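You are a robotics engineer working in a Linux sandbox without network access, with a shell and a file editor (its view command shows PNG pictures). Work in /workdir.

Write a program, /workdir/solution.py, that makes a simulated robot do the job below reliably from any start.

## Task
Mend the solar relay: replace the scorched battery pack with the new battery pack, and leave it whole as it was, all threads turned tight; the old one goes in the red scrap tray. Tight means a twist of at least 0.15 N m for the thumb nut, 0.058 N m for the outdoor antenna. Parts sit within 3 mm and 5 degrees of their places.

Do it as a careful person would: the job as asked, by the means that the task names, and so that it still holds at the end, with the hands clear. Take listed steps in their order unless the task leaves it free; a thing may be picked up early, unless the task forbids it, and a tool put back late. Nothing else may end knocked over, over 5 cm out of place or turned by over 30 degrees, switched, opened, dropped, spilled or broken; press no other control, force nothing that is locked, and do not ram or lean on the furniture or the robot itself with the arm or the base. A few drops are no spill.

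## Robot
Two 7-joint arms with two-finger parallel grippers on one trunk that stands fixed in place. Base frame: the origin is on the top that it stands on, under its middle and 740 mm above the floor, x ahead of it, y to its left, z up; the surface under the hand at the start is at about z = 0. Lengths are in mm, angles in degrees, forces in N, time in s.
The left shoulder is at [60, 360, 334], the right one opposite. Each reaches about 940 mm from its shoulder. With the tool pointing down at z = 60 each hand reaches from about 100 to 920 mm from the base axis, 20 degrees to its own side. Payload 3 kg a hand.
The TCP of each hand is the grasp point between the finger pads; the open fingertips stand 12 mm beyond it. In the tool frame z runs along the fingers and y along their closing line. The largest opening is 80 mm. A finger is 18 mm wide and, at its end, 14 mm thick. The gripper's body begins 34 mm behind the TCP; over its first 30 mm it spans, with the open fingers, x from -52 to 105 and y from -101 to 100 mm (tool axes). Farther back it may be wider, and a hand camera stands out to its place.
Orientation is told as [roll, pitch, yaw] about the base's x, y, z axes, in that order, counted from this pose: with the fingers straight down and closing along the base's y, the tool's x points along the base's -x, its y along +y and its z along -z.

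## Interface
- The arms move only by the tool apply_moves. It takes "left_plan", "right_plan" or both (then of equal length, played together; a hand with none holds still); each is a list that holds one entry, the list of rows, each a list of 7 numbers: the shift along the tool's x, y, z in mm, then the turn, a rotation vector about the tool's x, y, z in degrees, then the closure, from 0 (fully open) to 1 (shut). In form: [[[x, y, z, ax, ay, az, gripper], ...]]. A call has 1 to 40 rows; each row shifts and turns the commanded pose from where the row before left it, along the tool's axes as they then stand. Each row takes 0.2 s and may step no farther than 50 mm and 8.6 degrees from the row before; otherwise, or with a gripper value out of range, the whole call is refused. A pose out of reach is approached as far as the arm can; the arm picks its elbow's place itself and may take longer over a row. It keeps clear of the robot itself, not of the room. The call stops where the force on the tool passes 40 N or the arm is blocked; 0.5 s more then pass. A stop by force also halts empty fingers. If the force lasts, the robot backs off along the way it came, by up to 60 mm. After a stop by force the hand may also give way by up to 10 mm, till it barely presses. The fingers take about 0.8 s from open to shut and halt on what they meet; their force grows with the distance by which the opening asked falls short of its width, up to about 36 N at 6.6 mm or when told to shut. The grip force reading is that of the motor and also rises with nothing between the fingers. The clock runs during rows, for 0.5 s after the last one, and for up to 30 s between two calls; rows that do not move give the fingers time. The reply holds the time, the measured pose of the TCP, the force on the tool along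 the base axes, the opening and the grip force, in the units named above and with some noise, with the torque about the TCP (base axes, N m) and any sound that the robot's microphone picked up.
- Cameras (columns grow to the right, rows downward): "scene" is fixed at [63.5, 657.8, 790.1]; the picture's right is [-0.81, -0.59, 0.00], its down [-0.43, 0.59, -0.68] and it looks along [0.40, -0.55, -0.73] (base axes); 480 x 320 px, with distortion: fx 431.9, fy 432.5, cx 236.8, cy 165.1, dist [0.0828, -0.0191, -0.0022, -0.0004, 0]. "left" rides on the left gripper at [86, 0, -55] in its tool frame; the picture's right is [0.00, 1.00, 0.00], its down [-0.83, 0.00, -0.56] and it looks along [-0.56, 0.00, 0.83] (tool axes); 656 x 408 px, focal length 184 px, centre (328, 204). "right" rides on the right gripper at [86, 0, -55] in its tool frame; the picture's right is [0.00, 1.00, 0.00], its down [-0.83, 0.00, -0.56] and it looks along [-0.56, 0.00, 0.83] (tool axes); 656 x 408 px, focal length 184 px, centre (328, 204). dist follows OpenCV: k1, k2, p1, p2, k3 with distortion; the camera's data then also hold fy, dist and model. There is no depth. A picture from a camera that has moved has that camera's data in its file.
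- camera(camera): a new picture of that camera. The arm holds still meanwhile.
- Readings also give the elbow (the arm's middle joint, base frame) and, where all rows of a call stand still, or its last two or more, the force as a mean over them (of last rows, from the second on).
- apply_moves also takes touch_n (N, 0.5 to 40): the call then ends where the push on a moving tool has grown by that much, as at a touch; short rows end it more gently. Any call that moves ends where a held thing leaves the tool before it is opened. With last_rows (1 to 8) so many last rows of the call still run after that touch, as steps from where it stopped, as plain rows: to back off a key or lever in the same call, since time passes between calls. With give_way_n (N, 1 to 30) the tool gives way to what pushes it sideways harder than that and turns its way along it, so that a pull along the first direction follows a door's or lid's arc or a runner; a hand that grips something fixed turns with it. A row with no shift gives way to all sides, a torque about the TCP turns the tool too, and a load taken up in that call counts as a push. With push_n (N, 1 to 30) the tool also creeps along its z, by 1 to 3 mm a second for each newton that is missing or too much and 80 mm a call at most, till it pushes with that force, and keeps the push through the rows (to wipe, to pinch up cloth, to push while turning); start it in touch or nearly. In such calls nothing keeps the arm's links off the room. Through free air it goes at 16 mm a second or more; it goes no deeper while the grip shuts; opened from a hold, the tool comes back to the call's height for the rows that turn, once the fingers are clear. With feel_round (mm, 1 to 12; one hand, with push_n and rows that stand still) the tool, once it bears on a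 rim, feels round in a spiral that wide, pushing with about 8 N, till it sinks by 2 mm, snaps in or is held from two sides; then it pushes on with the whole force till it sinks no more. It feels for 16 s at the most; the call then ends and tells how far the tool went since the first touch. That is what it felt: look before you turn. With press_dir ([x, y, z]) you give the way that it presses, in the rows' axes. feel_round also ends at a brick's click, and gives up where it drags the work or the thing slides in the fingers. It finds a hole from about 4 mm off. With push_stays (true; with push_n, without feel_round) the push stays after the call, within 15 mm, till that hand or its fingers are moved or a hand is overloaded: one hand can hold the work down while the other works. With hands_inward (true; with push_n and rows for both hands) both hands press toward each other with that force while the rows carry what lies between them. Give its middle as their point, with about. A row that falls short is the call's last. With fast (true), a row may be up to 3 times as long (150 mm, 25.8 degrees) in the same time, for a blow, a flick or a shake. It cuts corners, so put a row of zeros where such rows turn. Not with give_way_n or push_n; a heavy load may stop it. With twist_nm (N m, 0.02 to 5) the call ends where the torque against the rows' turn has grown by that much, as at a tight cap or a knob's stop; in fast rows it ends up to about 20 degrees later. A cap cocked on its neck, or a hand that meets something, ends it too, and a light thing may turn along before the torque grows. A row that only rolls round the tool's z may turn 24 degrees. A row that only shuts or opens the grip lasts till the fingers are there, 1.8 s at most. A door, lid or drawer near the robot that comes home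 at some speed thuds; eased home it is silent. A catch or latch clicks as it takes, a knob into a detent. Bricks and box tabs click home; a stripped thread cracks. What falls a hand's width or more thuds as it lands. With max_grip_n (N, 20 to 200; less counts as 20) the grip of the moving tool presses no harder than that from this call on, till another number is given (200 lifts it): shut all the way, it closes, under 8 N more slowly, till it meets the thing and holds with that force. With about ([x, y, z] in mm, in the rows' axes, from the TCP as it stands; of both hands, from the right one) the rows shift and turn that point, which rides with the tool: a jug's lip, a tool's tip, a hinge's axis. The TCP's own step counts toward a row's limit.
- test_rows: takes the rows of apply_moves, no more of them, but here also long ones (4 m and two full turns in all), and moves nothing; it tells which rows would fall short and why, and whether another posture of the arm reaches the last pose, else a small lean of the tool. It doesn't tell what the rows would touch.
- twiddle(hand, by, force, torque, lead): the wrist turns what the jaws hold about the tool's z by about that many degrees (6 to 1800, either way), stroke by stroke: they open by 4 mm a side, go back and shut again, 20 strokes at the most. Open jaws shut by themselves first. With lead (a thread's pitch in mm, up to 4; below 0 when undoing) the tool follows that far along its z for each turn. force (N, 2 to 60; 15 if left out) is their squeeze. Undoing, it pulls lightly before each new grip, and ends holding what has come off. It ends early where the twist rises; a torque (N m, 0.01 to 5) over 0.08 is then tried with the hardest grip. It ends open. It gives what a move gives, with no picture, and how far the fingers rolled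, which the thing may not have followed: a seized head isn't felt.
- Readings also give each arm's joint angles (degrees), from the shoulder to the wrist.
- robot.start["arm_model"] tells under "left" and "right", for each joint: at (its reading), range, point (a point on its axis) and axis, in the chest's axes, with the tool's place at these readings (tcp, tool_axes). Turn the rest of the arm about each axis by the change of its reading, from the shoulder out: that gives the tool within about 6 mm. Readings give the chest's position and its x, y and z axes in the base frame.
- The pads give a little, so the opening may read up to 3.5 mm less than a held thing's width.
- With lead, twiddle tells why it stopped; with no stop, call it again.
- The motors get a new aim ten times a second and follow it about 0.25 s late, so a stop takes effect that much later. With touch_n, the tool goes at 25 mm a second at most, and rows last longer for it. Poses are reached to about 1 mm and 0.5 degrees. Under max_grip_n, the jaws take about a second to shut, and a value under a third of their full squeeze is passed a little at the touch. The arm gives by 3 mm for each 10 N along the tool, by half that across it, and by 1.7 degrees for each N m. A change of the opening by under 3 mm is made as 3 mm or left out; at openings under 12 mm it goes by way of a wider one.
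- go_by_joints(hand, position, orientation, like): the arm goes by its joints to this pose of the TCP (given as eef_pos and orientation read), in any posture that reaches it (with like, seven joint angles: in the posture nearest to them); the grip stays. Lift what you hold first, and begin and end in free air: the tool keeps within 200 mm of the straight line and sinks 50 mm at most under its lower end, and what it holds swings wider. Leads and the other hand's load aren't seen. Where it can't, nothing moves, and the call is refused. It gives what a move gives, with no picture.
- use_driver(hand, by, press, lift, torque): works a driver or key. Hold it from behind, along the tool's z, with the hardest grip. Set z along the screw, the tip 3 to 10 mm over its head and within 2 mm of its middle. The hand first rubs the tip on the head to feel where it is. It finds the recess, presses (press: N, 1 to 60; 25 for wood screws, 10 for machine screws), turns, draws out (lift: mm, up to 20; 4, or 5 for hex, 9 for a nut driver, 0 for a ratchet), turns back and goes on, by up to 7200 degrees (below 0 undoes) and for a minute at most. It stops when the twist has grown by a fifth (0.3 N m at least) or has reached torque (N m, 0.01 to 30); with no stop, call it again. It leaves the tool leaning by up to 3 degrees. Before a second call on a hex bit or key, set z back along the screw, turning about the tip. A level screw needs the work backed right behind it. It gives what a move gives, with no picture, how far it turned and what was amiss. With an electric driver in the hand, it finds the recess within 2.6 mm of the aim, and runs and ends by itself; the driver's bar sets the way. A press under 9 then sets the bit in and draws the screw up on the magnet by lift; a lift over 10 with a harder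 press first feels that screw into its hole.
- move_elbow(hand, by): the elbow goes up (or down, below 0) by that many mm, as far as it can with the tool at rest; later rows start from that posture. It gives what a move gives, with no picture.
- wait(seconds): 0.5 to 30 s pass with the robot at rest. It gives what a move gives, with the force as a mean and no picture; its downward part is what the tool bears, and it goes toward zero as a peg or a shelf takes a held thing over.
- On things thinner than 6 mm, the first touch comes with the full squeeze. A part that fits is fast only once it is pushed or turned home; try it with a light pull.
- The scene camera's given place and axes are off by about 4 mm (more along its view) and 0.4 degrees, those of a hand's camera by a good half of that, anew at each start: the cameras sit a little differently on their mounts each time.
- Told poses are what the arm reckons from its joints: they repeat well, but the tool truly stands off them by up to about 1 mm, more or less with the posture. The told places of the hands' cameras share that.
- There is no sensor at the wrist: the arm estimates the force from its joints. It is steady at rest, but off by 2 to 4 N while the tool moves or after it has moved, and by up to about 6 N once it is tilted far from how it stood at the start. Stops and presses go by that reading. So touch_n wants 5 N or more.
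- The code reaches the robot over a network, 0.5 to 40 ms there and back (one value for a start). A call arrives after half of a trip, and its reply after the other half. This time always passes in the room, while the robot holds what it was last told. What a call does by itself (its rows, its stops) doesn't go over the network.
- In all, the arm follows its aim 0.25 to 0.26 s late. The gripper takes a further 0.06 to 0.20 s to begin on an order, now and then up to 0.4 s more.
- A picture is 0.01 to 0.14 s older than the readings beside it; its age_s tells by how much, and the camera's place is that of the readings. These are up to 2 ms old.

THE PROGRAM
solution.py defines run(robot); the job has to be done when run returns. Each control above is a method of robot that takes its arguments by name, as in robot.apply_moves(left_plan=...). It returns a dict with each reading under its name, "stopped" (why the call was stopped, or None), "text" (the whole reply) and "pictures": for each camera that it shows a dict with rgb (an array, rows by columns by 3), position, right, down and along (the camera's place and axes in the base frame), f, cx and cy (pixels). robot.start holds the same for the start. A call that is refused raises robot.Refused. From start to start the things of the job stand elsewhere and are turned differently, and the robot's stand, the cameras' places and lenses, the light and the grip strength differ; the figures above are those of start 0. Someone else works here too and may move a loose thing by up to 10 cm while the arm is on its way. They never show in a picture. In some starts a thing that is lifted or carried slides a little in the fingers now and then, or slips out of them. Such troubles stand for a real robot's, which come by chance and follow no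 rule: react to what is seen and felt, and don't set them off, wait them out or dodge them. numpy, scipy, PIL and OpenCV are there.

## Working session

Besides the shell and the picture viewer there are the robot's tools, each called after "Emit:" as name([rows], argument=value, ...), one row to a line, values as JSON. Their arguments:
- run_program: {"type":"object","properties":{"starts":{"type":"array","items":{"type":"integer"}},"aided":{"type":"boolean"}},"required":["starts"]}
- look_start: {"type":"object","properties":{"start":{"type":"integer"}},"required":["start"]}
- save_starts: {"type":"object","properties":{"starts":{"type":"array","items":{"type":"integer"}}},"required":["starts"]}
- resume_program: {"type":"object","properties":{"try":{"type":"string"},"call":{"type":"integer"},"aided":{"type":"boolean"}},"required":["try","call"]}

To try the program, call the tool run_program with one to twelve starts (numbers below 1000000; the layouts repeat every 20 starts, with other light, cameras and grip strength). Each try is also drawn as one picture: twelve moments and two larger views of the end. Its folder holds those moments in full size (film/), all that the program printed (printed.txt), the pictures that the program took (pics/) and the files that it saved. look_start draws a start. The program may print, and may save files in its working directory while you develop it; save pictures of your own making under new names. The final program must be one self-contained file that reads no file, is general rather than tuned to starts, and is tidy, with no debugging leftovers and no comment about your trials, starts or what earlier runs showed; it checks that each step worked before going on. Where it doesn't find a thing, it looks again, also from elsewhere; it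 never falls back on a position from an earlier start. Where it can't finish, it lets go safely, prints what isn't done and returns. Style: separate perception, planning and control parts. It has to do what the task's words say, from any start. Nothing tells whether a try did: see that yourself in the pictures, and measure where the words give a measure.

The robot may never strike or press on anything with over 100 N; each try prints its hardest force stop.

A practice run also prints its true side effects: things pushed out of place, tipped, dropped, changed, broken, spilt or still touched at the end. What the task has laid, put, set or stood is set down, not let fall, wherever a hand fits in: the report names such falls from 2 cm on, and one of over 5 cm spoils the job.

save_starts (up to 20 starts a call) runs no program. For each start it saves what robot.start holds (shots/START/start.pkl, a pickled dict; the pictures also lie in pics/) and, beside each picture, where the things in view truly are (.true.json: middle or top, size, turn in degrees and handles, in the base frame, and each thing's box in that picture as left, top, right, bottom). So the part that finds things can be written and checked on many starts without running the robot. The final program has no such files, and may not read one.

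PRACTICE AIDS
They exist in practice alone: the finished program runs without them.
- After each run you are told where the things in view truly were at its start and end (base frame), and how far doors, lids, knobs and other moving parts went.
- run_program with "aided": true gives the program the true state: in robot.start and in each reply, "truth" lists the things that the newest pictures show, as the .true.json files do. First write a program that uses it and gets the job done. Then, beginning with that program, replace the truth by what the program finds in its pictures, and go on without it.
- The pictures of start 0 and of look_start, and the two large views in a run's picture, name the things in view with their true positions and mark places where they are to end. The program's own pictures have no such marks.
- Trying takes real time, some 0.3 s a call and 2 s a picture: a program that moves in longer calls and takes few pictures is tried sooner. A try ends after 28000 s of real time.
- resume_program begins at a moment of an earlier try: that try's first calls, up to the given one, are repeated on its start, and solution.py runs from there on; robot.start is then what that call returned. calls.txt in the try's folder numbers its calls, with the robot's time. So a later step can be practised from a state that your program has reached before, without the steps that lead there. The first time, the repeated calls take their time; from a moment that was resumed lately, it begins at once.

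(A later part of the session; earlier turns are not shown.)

```bash
cd /workdir; cat src/30_planning.py
```

```text
# =============================================================================
# Planning
# =============================================================================
# A stance is a pose of the tool as (x, y, z, yaw, lean about its x, lean about its y).
# Its yaw is not wrapped: it tells how far the wrist is wound.

WRIST_IN_TOOL = (0, 0, -215)
CEILING = 480
MOST_LEAN = 56


def upright(x, y, z, yaw):
    return np.array([x, y, z, yaw, 0.0, 0.0])


def changed(stance, z=None, yaw=None):
    return np.r_[stance[:2], stance[2] if z is None else z, stance[3] if yaw is None else yaw, stance[4:]]


def backed(stance, distance):
    """The stance drawn back along the tool's axis."""
    return np.r_[tool_pose(stance) @ (0, 0, -distance), stance[3:]]


def lean_of(tool):
    return 180 - tool.tilt


def tool_pose(stance):
    return Pose(turn([0, 0, stance[3]]) @ DOWN @ turn([stance[4], stance[5], 0]), stance[:3])


def stance_of(pose, near_yaw):
    down = -pose.R[2]
    axis = np.cross(down, (0, 0, 1))
    lean = unit(axis) * math.degrees(math.atan2(np.linalg.norm(axis), down[2]))
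    yaw = Pose(pose.R @ turn(lean).T @ DOWN).yaw
    return np.r_[pose.t, near_yaw + wrap(yaw - near_yaw), lean[:2]]


def between(start, goal, step):
    """Stances from start to goal, close enough for one row each."""
    gap = np.asarray(goal) - start
    n = max(1, math.ceil(np.linalg.norm(gap[:3]) / step), math.ceil(np.linalg.norm(gap[3:]) / 8.2))
    return list(np.linspace(start, goal, n + 1)[1:])


class Reach:
    """Where one arm works well with the tool pointing down."""

    NEAR, FAR, CAMERA_NEAR, OTHER_NEAR = 285, 788, 228, 190
    WRIST = (-190, 100)

    def __init__(self, side):
        self.refused = []
        self.sign = 1 if side == "left" else -1
        self.shoulder = np.array([60.0, 360.0 * self.sign])
        self.open_side = (-80 * self.sign, -45 * self.sign)
        self.rest = upright(280, 670 * self.sign, 380, 50 * self.sign)

    def distance(self, place):
        return np.linalg.norm(np.asarray(place)[..., :2] - self.shoulder, axis=-1)

    def bearing(self, place):
        way = np.asarray(place)[..., :2] - self.shoulder
        return np.degrees(np.arctan2(way[..., 1], way[..., 0]))

    def place_at(self, distance, bearing):
        return self.shoulder + distance * np.array([math.cos(math.radians(bearing)), math.sin(math.radians(bearing))])

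    def yaw_at(self, place, wrist):
        return self.bearing(place) + self.sign * wrist

    def wrist(self, stance):
        return self.sign * (stance[3] - self.bearing(stance))

    def stance_for(self, tool):
        """The stance for a pose of the tool, with the wrist wound to lie nearest to the middle of its range."""
        return stance_of(tool, self.yaw_at(tool.t, sum(self.WRIST) / 2))

    def covers(self, place):
        return (self.NEAR < self.distance(place)) & (self.distance(place) < self.FAR)

    def allows(self, stance):
        wrist, camera = tool_pose(stance) @ [WRIST_IN_TOOL, (113, 0, -50)]
        return (self.covers(wrist) and self.distance(camera) >= self.CAMERA_NEAR
                and self.WRIST[0] <= self.wrist(stance) <= self.WRIST[1])

    def ease(self, stance):
        """By how much the wrist keeps off the limits of its reach and off the other arm's shoulder."""
        wrist = tool_pose(stance) @ WRIST_IN_TOOL
        own, other = self.distance(wrist), self.distance(wrist * (1, -1, 1))
        return min(own - self.NEAR, self.FAR - own, other - self.OTHER_NEAR)

    def has_refused(self, stance):
        """Whether the arm has already failed to get to a stance like this one."""
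        return any((np.abs(stance - other) < (20, 20, 60, 35, 7, 7)).all() for other in self.refused)

    def nearest(self, place, margin=90):
        """The place nearest to the given one where the wrist may turn all round."""
        own, other = self.distance(CELLS), self.distance(CELLS * (1, -1))
        places = CELLS[(self.NEAR + margin < own) & (own < self.FAR - margin) & (other > self.OTHER_NEAR + margin)]
        return places[np.linalg.norm(places - place[:2], axis=1).argmin()]


def slab(x0, x1, y0, y1, z):
    x, y = np.meshgrid(*[np.linspace(a, b, math.ceil(abs(b - a) / 9) + 1) for a, b in ((x0, x1), (y0, y1))])
    return np.c_[x.ravel(), y.ravel(), np.full(x.size, z)]


def hand_slabs(opening, least=None):
    """The underside of gripper, camera and fingers as (x0, x1, y0, y1, z), in the tool frame.

    least: the narrowest opening that the fingers pass through, if they move.
    """
    slabs = [(-26, 26, -101, 101, -34), (-33, 33, -101, 101, -48), (-53, -26, -17, 17, -44), (26, 114, -35, 35, -46)]
    inner = (opening if least is None else least) / 2
    return slabs + [(-9, 9, *sorted((side * inner, side * (opening / 2 + outer))), z)
                    for side in (1, -1) for outer, z in ((14, 12), (21, -6), (40, -20))]


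@functools.lru_cache(64)
def hand_points(opening, least=None):
    return np.vstack([slab(*bounds) for bounds in hand_slabs(opening, least)])


def misses(tool, opening, cloud, margin=0.5):
    """Whether the open hand, coming along its axis to a pose, misses all points of a cloud."""
    local = tool.inverse() @ cloud
    x, y, z = local[(np.abs(local[:, :2]) < 115 + margin).all(1)].T
    slabs = np.array(hand_slabs(opening)[::-1]) + margin * np.array([-1, 1, -1, 1, 1])
    return not any(((z < low) & (x0 < x) & (x < x1) & (y0 < y) & (y < y1)).any() for x0, x1, y0, y1, low in slabs)


def cloud_of(things):
    """Points on the edges and on the tops of things."""
    surface = np.max([tops(thing) for thing in things], axis=0)
    return np.vstack([np.c_[CELLS[surface > 0], surface[surface > 0]], *[t.pose @ t.model.skin for t in things]])


def footprint(model):
    """Points that cover a model's underside."""
    low, high = model.corners.min(0), model.corners.max(0)
    return slab(low[0], high[0], low[1], high[1], low[2])


WRIST_POINTS = np.vstack([slab(-33, 33, -101, 101, -75), slab(-33, 33, -101, 101, -100), ring(50, -80),
                          ring(63, -130), ring(63, -180), ring(110, -230), ring(110, -300)])


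def slack(heights, stance, points):
    """By how much points that ride with the tool clear what is under them."""
    if math.hypot(*stance[4:]) > 20:
        points = np.vstack([points, WRIST_POINTS])
    points = tool_pose(stance) @ points
    return float((points[:, 2] - cell_values(heights, points)).min())


def swing(reach, start, goal):
    """Stances a third of a row apart that swing round the shoulder from start to goal."""
    ends = np.array([[reach.distance(s), reach.bearing(s), *s[2:]] for s in (start, goal)])
    length = math.hypot(ends[1, 0] - ends[0, 0], ends[:, 0].max() * math.radians(ends[1, 1] - ends[0, 1]))
    rows = max(1, math.ceil(length / 34), math.ceil(np.linalg.norm(goal[3:] - start[3:]) / 8.1))
    return [np.r_[reach.place_at(*row[:2]), row[2:]] for row in np.linspace(*ends, 3 * rows + 1)[1:]]


def route(reach, corners, heights, points, floor):
    """Stances past these corners, no higher than the things below demand and no lower than floor."""
    start, goal = corners[0], corners[-1]
    path = [start, *[stance for a, b in zip(corners, corners[1:]) for stance in swing(reach, a, b)]]
    need = np.array([stance[2] - slack(heights, stance, points) + 10 for stance in path])
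    need = np.array([need[max(0, i - 4):i + 5].max() for i in range(0, len(need), 3)])
    need = np.minimum(np.maximum.accumulate(need), np.maximum.accumulate(need[::-1])[::-1])
    gone = np.arange(len(need)) * 25
    z = np.max([need, np.full(len(need), floor), start[2] - gone, goal[2] - gone[::-1]], axis=0)
    path = [start, *[changed(stance, z=height) for stance, height in zip(path[::3], z)], goal]
    return [stance for a, b in zip(path, path[1:]) if np.abs(b - a).max() > 0.01 for stance in between(a, b, 45)]


def way_out(start, heights, points):
    """Stances that take the hand out of the margin round a tall thing, if it stands within that."""
    def is_clear(stance):
        return stance[2] - slack(heights, stance, points) < CEILING - 10

    if is_clear(start):
        return []
    heights = grown(heights, 4)
    steps = [np.r_[shift, yaw, 0, 0] for radius in (0, 10, 25) for shift in ring(radius, 0, n=8)
             for yaw in (0, -15, 15)]
    goal = next((start + step for step in sorted(steps, key=np.linalg.norm) if is_clear(start + step)), start)
    return between(start, goal, 10)


def routes(reach, start, goal, heights, points, floor):
    """Ways from start to goal, short and low ones first. The wrist turns on the way or at one place."""
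    def wound(place, like):
        return np.r_[place[:2], like[2], reach.yaw_at(place, reach.wrist(like)), like[4:]]

    out = way_out(start, heights, points)
    start = out[-1] if out else start
    bearing = (reach.bearing(start) + reach.bearing(goal)) / 2
    places = [start, goal, reach.place_at(420, bearing), reach.place_at(600, bearing)]
    plans = [[start, goal], *[[start, wound(place, start), wound(place, goal), goal] for place in places]]
    ways = [out + (route(reach, corners, heights, points, floor) or [goal]) for corners in plans]
    costs = [(max(stance[2] for stance in way), len(way)) for way in ways]
    order = sorted(range(len(ways)), key=lambda i: costs[i][0] / 8 + costs[i][1])
    return [ways[i] for i in order if costs[i][0] < CEILING]


def is_over_table(tool, opening):
    return (hand_points(opening) @ tool.R[2]).min() + tool.t[2] > 1.5


def rests_clear(tool, opening):
    """Whether the hand can stand at a pose over an empty table, with its closing line level."""
    return lean_of(tool) < MOST_LEAN and abs(tool.R[2, 1]) < 0.1 and is_over_table(tool, opening)


def behind(skin, centre, heading):
    """Poses of the tool with the shut fingertips just behind a body that is to be pushed along a heading."""
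    for lean, yaw in itertools.product((0, 15, -15, 30, -30, 45, -45), (0, 180, 90, 270)):
        R = turn([0, 0, heading + yaw]) @ DOWN @ turn([0, lean, 0])
        tips = rect(18, 28, 12) @ R.T
        start = Pose.flat(*(centre - tips.mean(0))[:2], skin[:, 2].min() + 2 - tips[:, 2].min(), heading)
        tools = (Pose(R, start @ (-back, 0, 0)) for back in range(12, 90, 2))
        yield from itertools.islice((tool for tool in tools if misses(tool, 0, skin, 2)), 1)


def is_inside(points, model, margin):
    return any((points @ solid.normals.T < solid.offsets + margin).all(1).any() for solid in model.solids)


class Planner:
    """Chooses how to grip one part and where to put it next, on its way to "relay", "tray" or "table"."""

    COMFORT, PATIENCE = 35, 16

    def __init__(self, scene, part, goal, main, helper):
        self.scene, self.part, self.goal, self.main, self.helper = scene, part, goal, main, helper
        self.reaches = [main, helper]
        self.takers = self.reaches if goal == "tray" else [main]
        self.heights = scene.heights(part)
        self.roomy = grown(self.heights, 12)
        self.round_relay = scene.heights(part, *scene.relay())
        self.usual_grips = [grip for grip in part.upright_grips() if not grip.cost]
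        self.dead_ends = set()
        self.spots = functools.cache(lambda: self.free_spots(15) + self.free_spots(50))
        self.rests, self.landing = functools.cache(self.find_rests), functools.cache(self.find_landing)
        self.righting_grips, self.shapes = functools.cache(self.find_righting_grips), functools.cache(self.find_shapes)
        self.goes_direct = functools.cache(lambda reach, grip: bool(self.direct(reach, grip)))

    def stance(self, reach, tool, heights, opening):
        """The stance for a pose of the tool, or None if it is out of reach or not clear."""
        stance = reach.stance_for(tool)
        clear = reach.allows(stance) and slack(heights, stance, hand_points(opening)) > 1.5
        return stance if clear and not reach.has_refused(stance) else None

    def variants(self, pose, in_slot=False):
        """The poses of a round part that are as good as this one."""
        if self.part.model.period:
            return [pose]
        ends = [pose, flipped(pose)] if self.part.model is SLEEVE and pose.tilt > 45 else [pose]
        return [end @ Pose.flat(0, 0, 0, yaw) for end in ends for yaw in (self.part.yaws if in_slot else ALL_ROUND)]

    # ----- where to put it -----

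    def free_spots(self, ease):
        """Poses on bare wood, the best first, that leave room for the hand wherever it has yet to work."""
        scene, part = self.scene, self.part
        free = scene.wood & (self.heights == 0)
        room = cv2.distanceTransform(free.astype(np.uint8), cv2.DIST_L2, 5) * CELL
        loose = [other for other in scene.parts if other is not part and other.where in ("table", "astray")]
        keep_off = [(other.centre, other.opening / 2 + 45) for other in loose]
        if part.model.height > 40:
            sooner = [scene.tray, *[other for other in loose if scene.parts.index(other) > scene.parts.index(part)]]
            keep_off += [(scene.base.pose @ (*stud, 0), 140) for stud in STUDS]
            keep_off += [(other.centre, 140) for other in sooner]
            keep_off += [((other.centre + scene.base.centre) / 2, 90) for other in sooner]
        for place, radius in keep_off:
            room[np.linalg.norm(CELLS - place[:2], axis=-1) < radius - ease] = 0
        places = CELLS[::4, ::4][room[::4, ::4] > 15]
        in_front = places[:, 0] > self.main.shoulder[0]
        places = places[in_front & np.any([reach.covers(places) for reach in self.takers], axis=0)]
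        drawbacks, spots = self.drawbacks(places, loose), []
        for yaw in range(0, 360 if part.model.period else 1, 20):
            covered = (Pose.flat(0, 0, 0, yaw) @ footprint(part.model))[:, :2]
            least = cell_values(room, places[:, None] + covered).min(1)
            cost = drawbacks + 3 * np.maximum(0, (90 if part.model is ANTENNA else 50) - least)
            cost += 0.7 * abs(wrap(yaw - part.pose.yaw)) * bool(part.model.period)
            spots += [(c, *place, yaw) for c, place in zip(cost[least > 15], places[least > 15])]
        return [Pose.flat(x, y, 0, yaw) for _, x, y, yaw in sorted(spots)]

    def drawbacks(self, places, loose):
        """Costs of places: by the way to the relay, by what stands on that way and by posts nearby.

        The antenna, which is easily knocked over, stands farther out than the rest.
        """
        middle, model = self.scene.base.centre[:2], self.part.model
        way = np.abs(np.linalg.norm(places - middle, axis=1) - 330 * (model is ANTENNA))
        hurdles = grown(np.max([tops(other) for other in [self.scene.tray, *loose]], axis=0), model.radius + 30)
        cramped = sum(np.maximum(0, 240 - np.linalg.norm(places - fixture.pose.t[:2], axis=1)) for fixture in FIXTURES)
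        return way + 3 * cell_values(hurdles, np.linspace(places, middle, 16)).mean(0) + 2 * cramped

    def find_rests(self, axis):
        """Costs and poses in which the part may be let go, the best first; a squat one settles from a little tip."""
        rests = []
        for rank, way in enumerate(self.part.ways):
            most = min(self.part.tip, 18) if rank else self.part.tip
            rests += [(500 * rank + 8 * abs(tip), resting(self.part.model, way @ turn(tip * np.array(axis))))
                      for tip in sorted(range(-most, most + 1, 6), key=abs)]
        return rests

    def find_landing(self, grip):
        """The pose nearest to upright in which a grip can set the part down on an empty table, and its cost."""
        for cost, pose in self.rests(tuple(grip.pose.R[:, 1].round(3))):
            if rests_clear(pose @ grip.pose, grip.opening):
                return pose, cost + lean_of(pose @ grip.pose)
        return None, math.inf

    def direct(self, reach, grip):
        """Pairs of stance and target with which this grip takes the part straight to the relay or the tray."""
        part, scene = self.part, self.scene
        if self.goal == "relay" and reach is self.main and grip.proper:
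            options = [(self.stance(reach, target @ grip.pose, self.round_relay, part.opening), target)
                       for target in self.variants(scene.base.pose @ part.slot, True)]
            return [option for option in options if option[0] is not None]
        way = min(part.ways, key=lambda way: lean_of(Pose(way) @ grip.pose))
        if self.goal == "tray" and lean_of(Pose(way) @ grip.pose) < 3:
            options = []
            for lean, x, yaw in itertools.product((0, 14, -14, 24, -24, 32, -32), (0, -20, 20), range(0, 360, 30)):
                lying = resting(part.model, way @ turn(lean * grip.pose.R[:, 1]))
                target = scene.tray.pose @ Pose.flat(x, 0, TRAY_FLOOR, yaw) @ lying
                stance = self.stance(reach, target @ grip.pose, self.heights, grip.width + 8)
                if stance is not None and reach.ease(stance) > 10:
                    cost = (abs(lean) + abs(x) / 5 + abs(wrap(yaw, 180)) / 8 + abs(reach.wrist(stance) + 45) / 30
                            + max(0, self.COMFORT - reach.ease(stance)))
                    options.append((cost, stance, target))
            return [option[1:] for option in sorted(options, key=lambda option: option[0])[:1]]
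        return []

    def leads_on(self, pose):
        """Whether the part, laid at a pose, is easily picked up again and taken to its goal or set more upright."""
        way = self.part.way_of(pose)
        if cell_values(self.heights, pose @ self.part.model.skin).any():
            return False
        grips = self.righting_grips(way) if way else self.usual_grips
        for (tool, grip), reach in itertools.product(self.approaches(pose, grips), self.takers):
            stance = self.stance(reach, tool, self.roomy, grip.opening)
            if stance is not None and reach.ease(stance) > self.COMFORT:
                if way and misses(tool, grip.opening, self.shapes()[0], 10):
                    return True
                if not way and (self.goal == "table" or self.goes_direct(reach, grip)):
                    return True
        return False

    def find_righting_grips(self, way):
        """From each side, the best grip that takes the part, lying this way on an empty table, nearer to upright."""
        pose = resting(self.part.model, self.part.ways[way])
        grips = [grip for grip in self.part.leaning_grips if rests_clear(pose @ grip.pose, grip.opening)
                 and self.landing(grip)[1] < 500 * way and self.is_safe(grip)]
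        grips.sort(key=lambda grip: grip.cost + self.landing(grip)[1], reverse=True)
        return list({grip.pose.R.round(2).tobytes(): grip for grip in grips}.values())

    def aside(self, reach, grip):
        """Pairs of stance and target with which this grip sets the part down at the best spot on the table."""
        lying, _ = self.landing(grip)
        for spot in self.spots() if lying else ():
            if reach.covers(spot.t):
                options = [(self.stance(reach, place @ lying @ grip.pose, self.roomy, grip.opening), place @ lying)
                           for place in self.variants(spot)]
                options = [(stance, target) for stance, target in options
                           if stance is not None and reach.ease(stance) > self.COMFORT]
                if self.part.way_of(lying):
                    options = [option for option in options if self.leads_on(settled(self.part, option[1], 0))]
                if options and self.leads_on(settled(self.part, options[0][1], 0)):
                    return options
        return []

    def put(self, reach, grip, wrist):
        """Where the held part goes next, as (where, stance, target) with the wrist near an angle; or None."""
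        options = self.direct(reach, grip)
        where, options = (self.goal, options) if options else ("table", self.aside(reach, grip))
        return (where, *min(options, key=lambda option: abs(reach.wrist(option[0]) - wrist))) if options else None

    # ----- how to take it -----

    def approaches(self, pose, grips, in_slot=False):
        """Pairs of tool pose and grip that take the part, at a pose, from above and without touching the table."""
        axes = np.array([grip.pose.R for grip in grips]).reshape(-1, 3, 3)
        for variant in self.variants(pose, in_slot):
            _, closing, pointing = (variant.R[2] @ axes).T
            for index in np.flatnonzero((-pointing > math.cos(math.radians(MOST_LEAN))) & (np.abs(closing) < 0.55)):
                grip = grips[index]
                if is_over_table(variant @ grip.pose, grip.opening):
                    yield variant @ grip.pose, grip

    def is_safe(self, grip):
        """Whether the hand touches the part with its pads only."""
        model = self.part.model
        return not grip.cost or ((grip.pose.inverse() @ model.corners)[:, 2].min() > -30
                                 and not is_inside(grip.pose @ hand_points(grip.width + 5), model, 1))

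    def pick(self, start):
        """The best (reach, stance, grip) from which the part can be put somewhere useful, or None."""
        part = self.part
        if part.where in ("relay", "studs"):
            approaches = self.approaches(part.pose, self.usual_grips, in_slot=True)
            return self.best_pick([self.main], self.round_relay, approaches, start)
        approaches = self.approaches(part.pose, part.upright_grips(part.where == "table"))
        return self.best_pick(self.reaches, self.heights, approaches, start) or self.tight_pick(part.pose, start)

    def find_shapes(self):
        """The exact shapes of the other things, as a cloud, and the heights of what the hand has to keep well off."""
        things = self.scene.things(self.part, self.scene.leaflet)
        return cloud_of(things), self.scene.heights(self.part, *things)

    def tight_pick(self, pose, start):
        """Where the usual grips have no room to spare, try all grips against the exact shapes."""
        part, choice = self.part, None
        cloud, heights = self.shapes()
        ranked = sorted(self.approaches(pose, part.upright_grips(part.where == "table") + part.leaning_grips),
                        key=lambda option: lean_of(option[0]) + option[1].cost + self.landing(option[1])[1])
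        free = ((tool, grip) for tool, grip in ranked if misses(tool, grip.opening, cloud) and self.is_safe(grip))
        while not choice and len(self.dead_ends) < self.PATIENCE and (batch := list(itertools.islice(free, 150))):
            choice = self.best_pick(self.reaches, heights, batch, start)
        return choice

    def best_pick(self, reaches, heights, approaches, start):
        options = []
        for (tool, grip), reach in itertools.product(approaches, reaches):
            stance = self.stance(reach, tool, heights, grip.opening)
            if stance is not None:
                wrist = reach.wrist(stance)
                cost = (grip.cost + 2 * abs(stance[4]) + abs(stance[5]) + 120 * (reach is self.helper)
                        + 0.5 * abs(wrist + 45) + 0.15 * abs(wrist - reach.wrist(start))
                        + (0 if self.goes_direct(reach, grip) else 400 + self.landing(grip)[1])
                        + 30 * max(0, self.COMFORT - 10 - reach.ease(stance)))
                options.append((cost, reach, stance, grip))
        for cost, reach, stance, grip in sorted(options, key=lambda option: option[0]):
            if cost < math.inf and (reach, grip) not in self.dead_ends and len(self.dead_ends) < self.PATIENCE:
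                if self.goes_direct(reach, grip) or self.aside(reach, grip):
                    return reach, stance, grip
                self.dead_ends.add((reach, grip))
        return None

    # ----- how to free it -----

    def shove(self, start):
        """(reach, first stance, last stance) of a push with shut fingers after which the part can be gripped."""
        part = self.part
        skin = part.pose @ part.model.skin
        surface = np.max([tops(thing) for thing in self.scene.things(part)], axis=0)
        cloud, heights = self.shapes()
        for length, heading in itertools.product((35, 70, 110), range(0, 360, 20)):
            steps = np.outer(np.linspace(0, length, length // 8), turn([0, 0, heading])[:, 0])
            end = part.pose.shifted(*steps[-1] * 0.8)
            if (cell_values(surface, skin + steps[1:, None]) > skin[:, 2] + 1).any():
                continue
            if not cell_values(grown(np.uint8(self.scene.wood), 60), end.t):
                continue
            pushes = ((reach, *[self.stance(reach, tool.shifted(*step), heights, 0) for step in (steps[0], steps[-1])])
                      for tool in behind(skin, part.centre, heading)
                      if all(misses(tool.shifted(*step), 0, cloud) for step in steps) for reach in self.reaches)
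            push = next((push for push in pushes if push[1] is not None and push[2] is not None), None)
            if push and self.tight_pick(end, start):
                return push
        return None
```

```bash
cd /workdir; cat src/20_vision.py src/22_search.py; cat dev/displace.py
```

```text
# =============================================================================
# Perception
# =============================================================================

WOOD_RGB = np.array([0.61, 0.50, 0.35], np.float32)


def band(value, low, high, soft):
    """1 between low and high, fading to 0 over `soft` on either side."""
    return np.clip(np.minimum(value - low, high - value) / soft + 1, 0, 1)


def balance(rgb):
    """Remove colour cast and exposure, with the table's wood as the reference."""
    image = rgb.astype(np.float32) / 255
    hue, sat, val = cv2.split(cv2.cvtColor(image, cv2.COLOR_RGB2HSV))
    wood = (hue > 24) & (hue < 48) & (sat > 0.33) & (sat < 0.68) & (val > 0.25)
    if wood.mean() < 0.02:
        return image
    return image * (WOOD_RGB / np.median(image[wood], axis=0))


def classify(image):
    """How well each pixel fits each colour class, from 0 to 1."""
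    hue, sat, val = cv2.split(cv2.cvtColor(image, cv2.COLOR_RGB2HSV))
    warm = wrap(hue)
    chroma = sat * val
    fit = np.zeros((HAND + 1, *hue.shape), np.float32)
    fit[WOOD] = band(warm, 29, 42, 5) * band(sat, 0.33, 0.55, 0.1) * band(val, 0.33, 9, 0.12)
    fit[GREY] = fit[WHITE] = band(sat, -1, 0.17, 0.12) * band(val, 0.3, 9, 0.12)
    fit[DARK] = band(val, -1, 0.22, 0.12) * band(chroma, -1, 0.06, 0.05)
    shade = val / cv2.dilate(val, np.ones((9, 9))).clip(0.1)
    fit[HOLE] = np.maximum(band(val, -1, 0.22, 0.1), band(shade, -1, 0.5, 0.2))
    fit[BLUE] = band(hue, 210, 240, 14) * band(sat, 0.42, 9, 0.22) * band(chroma, 0.1, 9, 0.075)
    fit[NAVY] = band(hue, 205, 260, 25) * band(chroma, 0.05, 0.22, 0.04) * band(val, -1, 0.45, 0.15)
    fit[RED] = band(warm, -15, 6, 7) * band(sat, 0.42, 9, 0.17)
    fit[ORANGE] = band(warm, 14, 25, 5) * band(sat, 0.62, 9, 0.1)
    fit[BROWN] = np.maximum(band(warm, 14, 32, 5) * band(chroma, 0.04, 0.19, 0.04) * band(val, -1, 0.5, 0.1),
                            band(warm, 14, 37, 4) * band(chroma, 0.04, 9, 0.04) * band(val, -1, 0.28, 0.06))
    fit[PAPER] = np.maximum(fit[WHITE], band(warm, 37, 60, 4) * band(sat, -1, 0.38, 0.1) * band(val, 0.3, 9, 0.1))
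    fit[YELLOW] = band(warm, 36, 55, 8) * band(sat, 0.5, 9, 0.25)
    return fit


class View:
    """One picture of a hand camera, with the hand that blocks part of it."""

    def __init__(self, picture, mount, tcp, opening):
        self.image = balance(picture["rgb"])
        self.fit = classify(self.image)
        axes = Rotation.from_matrix(np.column_stack([picture["right"], picture["down"], picture["along"]]))
        self.hand = Thing("hand", hand_model(opening), Pose(axes.as_matrix() @ CAMERA_IN_TOOL.R.T, tcp))
        self.told = self.hand.pose @ CAMERA_IN_TOOL
        self.focal = picture["f"]
        self.middle = np.array([picture["cx"], picture["cy"]]) - 0.5
        self.size = np.array(self.image.shape[1::-1])
        self.mount = mount

    @property
    def camera(self):
        return self.told @ self.mount.error

    def project(self, points):
        local = self.camera.inverse() @ points
        depth = np.maximum(local[..., 2:], 1.0)
        return local[..., :2] / depth * self.focal + self.middle

    def rays(self, pixels):
        return unit(np.c_[(pixels - self.middle) / self.focal, np.ones(len(pixels))] @ self.camera.R.T)

    def contains(self, pixels, margin=0):
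        return ((pixels >= margin) & (pixels <= self.size - 1 - margin)).all(-1)

    def fit_at(self, colours, pixels):
        index = np.clip(np.rint(pixels), 0, self.size - 1).astype(int)
        return self.fit[colours, index[..., 1], index[..., 0]]

    def cast(self, pixels, things):
        """What should show at these pixels: distance, colour class and index of the thing."""
        origin, rays = self.camera.t, self.rays(pixels)
        distance, colour, owner = np.full(len(rays), np.inf), np.full(len(rays), WOOD), np.full(len(rays), -1)
        for index, thing in enumerate([*things, self.hand]):
            start, local = thing.pose.inverse() @ origin, rays @ thing.pose.R
            for solid in thing.model.solids:
                to_centre = solid.centre - start
                near = np.flatnonzero(to_centre @ to_centre - (local @ to_centre) ** 2 < solid.radius ** 2)
                if not len(near):
                    continue
                reach, face = solid.hit(start, local[near])
                first = reach < distance[near]
                seen = near[first]
                distance[seen], owner[seen] = reach[first], index
                colour[seen] = solid.colour_at(start + local[seen] * reach[first, None], face[first] == 1)
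        return distance, colour, owner


class Mount:
    """How a camera truly sits, relative to the place that is told for it."""

    def __init__(self):
        self.error, self.known = Pose(), False

    def vector(self):
        return np.r_[self.error.t, Rotation.from_matrix(self.error.R).as_rotvec(degrees=True)]


def outline(view, things, others):
    """Points where `things` should show a change of colour, with their direction in the picture."""
    parts = []
    for thing in things:
        model = thing.model
        towards = thing.pose.inverse() @ view.camera.t - model.points
        rim = (towards * model.left).sum(1) * (towards * model.right).sum(1) < 0
        parts.append(np.c_[thing.pose @ model.points[rim], model.tangents[rim] @ thing.pose.R.T])
    points, tangents = np.hsplit(np.vstack(parts), 2)
    pixels = view.project(points)
    along = unit(view.project(points + 0.1 * tangents) - pixels)
    normals = np.c_[along[:, 1], -along[:, 0]]
    keep = view.contains(pixels, 4)
    points, pixels, normals = points[keep], pixels[keep], normals[keep]
    sides = np.vstack([pixels - 0.6 * normals, pixels + 0.6 * normals])
    distance, colour, _ = [a.reshape(2, -1) for a in view.cast(sides, [*things, *others])]
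    own = np.linalg.norm(points - view.camera.t, axis=1)
    keep = (distance.min(0) > own * 0.975 - 1) & (colour[0] != colour[1]) & (colour.max(0) <= ANY)
    return points[keep], pixels[keep], normals[keep], colour[:, keep]


def trace(view, pixels, normals, colours, reach):
    """Find each expected change of colour along its normal: offset in pixels and confidence."""
    steps = np.arange(-reach - 2.5, reach + 2.75, 0.5)
    line = (pixels[:, None] + steps[:, None] * normals[:, None]).astype(np.float32)
    aside = 0.8 * np.c_[-normals[:, 1], normals[:, 0]].astype(np.float32)[:, None]
    profile = sum(cv2.remap(view.image, line + k * aside, None, cv2.INTER_LINEAR, borderMode=cv2.BORDER_REPLICATE)
                  for k in (-1, 0, 1)) / 3
    change = profile[:, 6:-4] - profile[:, 4:-6]
    grey = change.mean(2, keepdims=True)
    strength = np.sqrt((grey ** 2).sum(2) + 3 * ((change - grey) ** 2).sum(2))
    lead = view.fit_at(colours[0][:, None], line) - view.fit_at(colours[1][:, None], line)
    right_way = np.clip(lead[:, 2:-8] - lead[:, 8:-2], 0, 1)
    for alike in ((BROWN, WOOD), (BROWN, PAPER), (WHITE, GREY)):
        right_way[np.isin(colours, alike).all(0)] = 1
    offsets = steps[5:-5]
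    peak = np.zeros(strength.shape, bool)
    peak[:, 1:-1] = (strength[:, 1:-1] >= strength[:, :-2]) & (strength[:, 1:-1] > strength[:, 2:])
    merit = peak * right_way * np.minimum(strength / 0.08, 1) * strength ** 0.25
    best = np.clip((merit * np.exp(-0.5 * (offsets / reach) ** 2)).argmax(1), 1, len(offsets) - 2)
    row = np.arange(len(best))
    before, here, after = (strength[row, best + k] for k in (-1, 0, 1))
    shift = np.clip(0.5 * (before - after) / np.minimum(before - 2 * here + after, -1e-6), -0.5, 0.5)
    confidence = (peak * right_way * np.minimum(strength / 0.08, 1))[row, best]
    return offsets[best] + 0.5 * shift, confidence


def sensitivity(view, points, normals, pivot):
    """Pixels along the normals per mm and degree of the thing (base axes) and of the mount."""
    camera = view.camera
    local = camera.inverse() @ points
    slope = np.c_[normals, -(normals * local[:, :2]).sum(1) / local[:, 2]] * (view.focal / local[:, 2:])
    world = slope @ camera.R.T
    return np.c_[world, np.radians(np.cross(points - pivot, world)), -slope, -np.radians(np.cross(local, slope))]


class Fit:
    """The outcome of fitting: the move that lays the things on the pictures, and how well.

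    edges, area: the shares of the outline and of the colours that match. evidence: below 1 if little is in view.
    """

    def __init__(self, things, move, edges, area, evidence):
        self.move, self.edges, self.area = move, edges, area
        self.count = round(100 * evidence)  # DEV
        self.things = [thing.at(move @ thing.pose) for thing in things]
        self.pose = self.things[0].pose
        self.quality = edges * area * min(1.0, evidence)


def best(*fits):
    return max(fits, key=lambda fit: fit.quality)


RESTING = (30, 30, 0.02, 0.02, 0.02, 30)
STILL = (3, 3, 0.02, 0.02, 0.02, 6)
SEATED = (1.5, 1.5, 1, 1.5, 1.5, 5)
LIFTED = (3, 3, 3, 2, 2, 6)
FREE = (30, 30, 10, 8, 8, 30)
IN_HAND = (4, 0.6, 4, 1, 4, 1.5)
ROUND_IN_HAND = (0.25, 0.25, 3, 0.2, 0.3, 0.02)
MOUNT_SPREAD = np.array([2.5, 2.5, 3.5, 0.2, 0.2, 0.2])


def fit_pose(things, views, others=(), spread=RESTING, axes=None, reaches=(7, 4, 2.5, 2), calibrate=False):
    """Move `things` as one body till their outlines lie on the pictures' edges.

    spread: how far the body may be from its pose along and about `axes` (base axes if None).
    calibrate: fit the camera's mount too, which takes views from several sides.
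    """
    axes = np.eye(3) if axes is None else axes
    frame = np.kron(np.eye(2), axes)
    firm = np.r_[1 / np.square(spread), 1 / MOUNT_SPREAD ** 2 if calibrate else np.full(6, 1e12)]
    pivot, state, move = things[0].centre, np.zeros(12), Pose()
    mount = views[0].mount
    if calibrate:
        state[6:] = mount.vector()
    edges = evidence = 0
    for reach in reaches:
        rows, offsets, trust = [], [], []
        for view in views:
            points, pixels, normals, colours = outline(view, [t.at(move @ t.pose) for t in things], others)
            if len(points):
                offset, confidence = trace(view, pixels, normals, colours, reach)
                rows.append(sensitivity(view, points, normals, move @ pivot))
                offsets.append(offset)
                trust.append(confidence)
        if not rows:
            return Fit(things, move, 0, 0, 0)
        evidence = sum(min(1, len(offset) / 12) for offset in offsets) / min(2, len(views))
        rows, offsets, trust = np.vstack(rows), np.concatenate(offsets), np.concatenate(trust)
        rows[:, :6] = rows[:, :6] @ frame
        noise = 0.3 * math.sqrt(max(1.0, len(offsets) / (30 * len(views))))
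        step = np.zeros(12)
        for scale in np.geomspace(reach, max(0.5, reach / 5), 6):
            weight = trust / (1 + ((offsets - rows @ step) / scale) ** 2) ** 2 / noise ** 2
            step = np.linalg.solve(rows.T * weight @ rows + np.diag(firm), rows.T @ (weight * offsets) - firm * state)
        state += step
        R = turn(axes @ state[3:6])
        move = Pose(R, pivot + axes @ state[:3] - R @ pivot)
        if calibrate:
            mount.error = Pose(turn(state[9:]), state[6:9])
        edges = np.mean((np.abs(offsets - rows @ step) < 0.9) & (trust > 0.25))
    return Fit(things, move, edges, agreement([t.at(move @ t.pose) for t in things], views, others), evidence)


def fit_mount(things, views, others):
    return fit_pose(things, views, others, reaches=(9, 7, 5, 4, 3, 2, 2), calibrate=True)


def agreement(things, views, others=()):
    """How well the pictures show the colours that `things` should have, from 0 to 1."""
    total, count = np.zeros(HAND + 1), np.zeros(HAND + 1)
    corners = np.vstack([t.pose @ t.model.corners for t in things])
    for view in views:
        frame = np.clip(view.project(corners), 0, view.size - 1)
        low, high = frame.min(0), frame.max(0)
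        step = max(1.0, math.sqrt(np.prod(high - low) / 2500))
        pixels = np.mgrid[low[0]:high[0]:step, low[1]:high[1]:step].reshape(2, -1).T
        _, colour, owner = view.cast(pixels, [*things, *others])
        mine = (owner >= 0) & (owner < len(things)) & (colour < ANY)
        np.add.at(total, colour[mine], view.fit_at(colour[mine], pixels[mine]))
        np.add.at(count, colour[mine], 1)
    weight = np.sqrt(count)
    return float((total / np.maximum(count, 1)) @ weight / weight.sum()) if count.any() else 0.0


CAMERA_IN_TOOL = Pose(turn([0, -34.23, 0]) @ turn([0, 0, 90]), (85.7, 0, -54.2))


def hand_model(opening):
    """What the gripper hides from its own camera, a little oversize, in the tool frame."""
    solids = [box(HAND, 58, 220, -90, -32, traced=False)]
    for side in (1, -1):
        def cut(z, inner, outer):
            return rect(21, outer - inner, z, 0, side * (opening / 2 + (inner + outer) / 2))
        solids += [Solid(HAND, cut(-10, -1.5, 20), cut(13.5, -1.5, 16), traced=False),
                   Solid(HAND, cut(-26, 14, 38), cut(-8, 2, 20), traced=False),
                   Solid(HAND, cut(-36, 8, 42), cut(-22, 8, 36), traced=False)]
    return Model(solids)


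def resting(model, R):
    """The pose in which a model, turned by R, lies on the table with its middle over the origin."""
    corners = model.corners @ R.T
    middle = R @ model.centre
    return Pose(R, (-middle[0], -middle[1], -corners[:, 2].min()))


def probes(things):
    """Sample points for a quick test of a pose: places, normals, colour classes and weights.

    Points with a negative weight lie just outside the outline, where the main colour has to end.
    """
    random = np.random.default_rng(0)
    points, normals, colours = [], [], []
    solids = [(thing.pose, solid) for thing in things for solid in thing.model.solids]
    areas = [[np.linalg.norm(np.cross(f, np.roll(f, -1, 0)).sum(0)) for f in s.faces] for _, s in solids]
    density = 1500 / sum(map(sum, areas))
    for (pose, solid), sizes in zip(solids, areas):
        for index, (face, normal) in enumerate(zip(solid.faces, solid.normals @ pose.R.T)):
            if normal[2] > -0.3:
                n = random.poisson(sizes[index] * density * (0.4 + max(0, normal[2])))
                local = random.dirichlet(np.full(len(face), 1.5 / len(face)), n) @ face
                local += 0.1 * (face.mean(0) - local)
                points.append(pose @ local)
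                normals.append(np.tile(normal, (n, 1)))
                colours.append(solid.colour_at(local, np.full(n, index == 1)))
    points, normals, colours = np.vstack(points), np.vstack(normals), np.concatenate(colours)
    bare = colours < ANY
    for pose, solid in solids:
        bare &= ((pose.inverse() @ (points + 2 * normals)) @ solid.normals.T > solid.offsets).any(1)
    chosen, weights = [], []
    for colour in np.unique(colours[bare]):
        own = random.permutation(np.flatnonzero(bare & (colours == colour)))
        chosen += list(own[:24])
        weights += [len(own) ** 0.3 / len(own[:24])] * len(own[:24])
    body = things[0].pose @ things[0].model.corners
    angles = np.arange(12) * np.pi / 6
    outward = np.c_[np.cos(angles), np.sin(angles), np.zeros(12)]
    planes = ConvexHull(body[:, :2]).equations
    slope = outward[:, :2] @ planes[:, :2].T
    reach = np.where(slope > 1e-6, -planes[:, 2] / np.maximum(slope, 1e-6), np.inf).min(1)
    foot = outward * (reach + 4 + 0.06 * things[0].model.radius)[:, None]
    return (np.vstack([points[chosen], foot, foot + (0, 0, body[:, 2].max())]),
            np.vstack([normals[chosen], outward, -outward]),
            np.r_[colours[chosen], np.full(24, things[0].model.colour)], np.r_[weights, np.full(24, -1.0)])


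def usable_pixels(view, others, colour):
    """Mask of the pixels that show neither the hand nor a known thing that could be mistaken."""
    columns, rows = view.size // 4
    pixels = np.mgrid[:rows, :columns][::-1].reshape(2, -1).T * 4 + 1.5
    _, colours, owner = view.cast(pixels, others)

    def enlarged(mask):
        mask = cv2.dilate(mask.reshape(rows, columns).astype(np.uint8), np.ones((2, 2), np.uint8))
        return cv2.resize(mask, tuple(int(n) for n in view.size), interpolation=cv2.INTER_NEAREST) > 0

    printed = [i for i, thing in enumerate(others) if thing.model is LEAFLET]
    hidden = enlarged((colours == HAND) | (colours == colour) | np.isin(owner, printed))
    if colour == WHITE:
        bright = (view.image.max(2) * 200).clip(0, 255).astype(np.uint8)
        hidden |= enlarged(colours == GREY) & (cv2.absdiff(bright, cv2.medianBlur(bright, 41)) < 20)
        hidden |= enlarged((colours == PAPER) | (colours == GLOSSY))
    return ~hidden


def look_up(view, layer, points):
    """Values of a per-pixel layer where these points show; 0 outside the picture."""
    pixels = view.project(points)
    index = np.clip(np.rint(pixels), 0, view.size - 1).astype(int)
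    return layer[index[..., 1], index[..., 0]] * view.contains(pixels)


def quick_scores(probe, places, yaw, views, masks):
    """How well the sample points match the pictures at each place, for one yaw."""
    points, normals, colours, weights = probe
    R = turn([0, 0, yaw]).T
    points, normals = (places[:, None] + points @ R).astype(np.float32), normals @ R
    total, seen = np.zeros(len(places)), np.zeros(len(places))
    for view, mask in zip(views, masks):
        facing = ((view.camera.t - points) * normals).sum(-1) > 0
        valid = facing & look_up(view, mask, points)
        match = view.fit_at(colours, view.project(points)) * valid
        inner, outer = np.maximum(weights, 0), np.maximum(-weights, 0)
        share = (valid @ inner) / np.maximum(facing @ inner, 1e-6)
        score = match @ inner / np.maximum(valid @ inner, 1e-6) - 0.6 * (match @ outer) / np.maximum(valid @ outer, 1)
        total += score * share ** 2
        seen += share ** 2
    return total / (seen + 0.3)


def square(middle, span, step):
    """Places on the table round a middle."""
    grid = np.mgrid[-span:span:step, -span:span:step].reshape(2, -1).T + middle[:2]
    return np.c_[grid, np.zeros(len(grid))]


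def climb(probe, place, yaw, step, views, masks):
    """From a place and yaw, go uphill in the quick score by fine steps. Returns the score and the pose."""
    for _ in range(4):
        close = place + np.mgrid[-2:3, -2:3, :1].reshape(3, -1).T * step / 3
        scores = {turned: quick_scores(probe, close, turned, views, masks) for turned in yaw + np.arange(-6, 7, 3)}
        yaw = max(scores, key=lambda turned: scores[turned].max())
        before, place = place, close[scores[yaw].argmax()]
        if np.abs(place - before).max() < step / 2:
            break
    return scores[yaw].max(), Pose.flat(*place, yaw)


def turned_round(things):
    """A body turned by half a turn about the upright through its first thing."""
    axis = Pose.flat(*things[0].centre[:2])
    return [thing.at(axis @ Pose.flat(0, 0, 0, 180) @ axis.inverse() @ thing.pose) for thing in things]


def search(things, views, others, middle, span, ways=None, lift=None, spread=RESTING, tries=5, yaws=None):
    """Look for `things`, one rigid body, up to `span` from a place. Returns the fits, the best first.

    ways: poses in which it may lie, if not as now. lift: raises places on the table to where it may rest.
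    yaws: those that it may have, 10 degrees apart, if not all.
    """
    model = things[0].model
    step = max(3.5, model.radius / 10)
    grid = lift(square(middle, span, step)) if lift else square(middle, span, step)
    masks = [usable_pixels(view, others, model.colour) for view in views]
    blurred = [cv2.blur(view.fit[model.colour] * mask, (5, 5)) for view, mask in zip(views, masks)]
    guesses, effort = [], max(45000, 270000 // len(ways or [None]))
    for lying in ways or [Pose.flat(0, 0, things[0].pose.t[2])]:
        body = [t.at(lying @ things[0].pose.inverse() @ t.pose) for t in things]
        probe = probes(body)
        main = probe[0][(probe[2] == model.colour) & (probe[3] > 0)][:12]
        axis = np.r_[0, 0, main[:, 2].mean()]
        spots = grid[:, None] + axis + (main - axis) * np.linspace(0.1, 0.9, len(main))[:, None]
        hits = sum(look_up(view, layer, spots).mean(1) for view, layer in zip(views, blurred))
        share = hits / (0.3 + sum(look_up(view, mask, spots).mean(1) for view, mask in zip(views, masks)))
        period = model.period if abs(lying.R[2, 2]) > 0.99 else 360
        turns = np.arange(0, max(1, period), 10) if yaws is None or not period else yaws
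        likely = np.argsort(-share)[:effort // len(turns)]
        places = grid[likely[share[likely] > 0.12]]
        if not len(places):
            continue
        scores = np.array([quick_scores(probe, places, yaw, views, masks) for yaw in turns])
        for rank in range(tries):
            i, j = np.unravel_index(scores.argmax(), scores.shape)
            score, place = climb(probe, places[j], turns[i], step, views, masks)
            guesses.append((score * (1 if rank else 1.2), [t.at(place @ t.pose) for t in body]))
            near = np.linalg.norm(places - places[j], axis=1) < min(0.6 * model.radius, 3 * step + 2 * rank * step)
            scores[np.ix_(np.abs(wrap(turns - turns[i], 10 * len(turns))) < 45, near)] = -1
    guesses.sort(key=lambda guess: -guess[0])
    fits = [fit_pose(body, views, others, spread, reaches=(6, 4, 3, 2))
            for score, body in guesses[:tries + 3 * len(ways or ())] if score > 0.45 * guesses[0][0] > 0]
    if fits and yaws is None and model.period == 360:
        fits.append(fit_pose(turned_round(best(*fits).things), views, others, spread, reaches=(6, 4, 3, 2)))
    return sorted(fits, key=lambda fit: -fit.quality)


"""Replay hover pictures with the belief displaced, as if someone had moved the thing."""
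exec(open('/workdir/dev/vis.py').read())
import re,collections
log=lambda *a:None; report=lambda *a:None
G['log']=log; G['report']=report
rng=np.random.default_rng(1); res=collections.defaultdict(lambda:[0,0,0,0]); names=sys.argv[1].split(',')
for d in sorted(glob.glob("/workdir/runs/04[47]_start*")):
    if d.endswith("1111"): continue
    L=[l for l in open(d+'/log.txt') if 'gap' not in l]
    for k,l in enumerate(L):
        m=re.match(r'#\d+ pic (\d+)',l)
        if not m or not L[k+1].startswith('   follow') or 'test' not in L[k-2]: continue
        mm=re.match(r'\s+follow (.*?) q (\S+) e (\S+) n (\d+) moved \[(.*?)\] (\S+) tilt',L[k+1])
        if np.linalg.norm(eval(mm[5]))>3 or float(mm[2])<.4: continue
        v,sc=state(d,int(m[1]))
        c=[p for p in sc.parts+[sc.base] if p.name==mm[1] and getattr(p,'where','relay')]
        c=min(c,key=lambda p:np.linalg.norm(p.centre[:2]-v.hand.pose.t[:2]))
        inrel=c in sc.relay(); name='RELAY '+c.name if inrel else c.name
        if names!=['all'] and name not in names: continue
        t=sc.base if inrel else c; true=t.pose
        for _ in range(2):
            a=rng.uniform(0,6.28); r=rng.uniform(10,100); p=F(*(true.t[:2]+r*np.array([np.cos(a),np.sin(a)])),true.t[2],true.yaw+rng.uniform(-15,15))
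            if inrel: sc.place_relay(p)
            else: t.pose=p
            if not inrel and sc.is_hidden(t,v): res[name][3]+=1; continue
            ok=sc.follow(t,[v])
            e=np.linalg.norm(t.pose.t-true.t); y=abs(wrap(t.pose.yaw-true.yaw,t.model.period)) if t.model.period else 0
            good=e<4 and y<5
            res[name][0 if ok and good else 1 if ok else 2]+=1
            if ok and not good: print(d[-14:],m[1],name,round(e),round(y))
for k,v in res.items(): print(k,'right/wrong/unseen/hidden',v)
```

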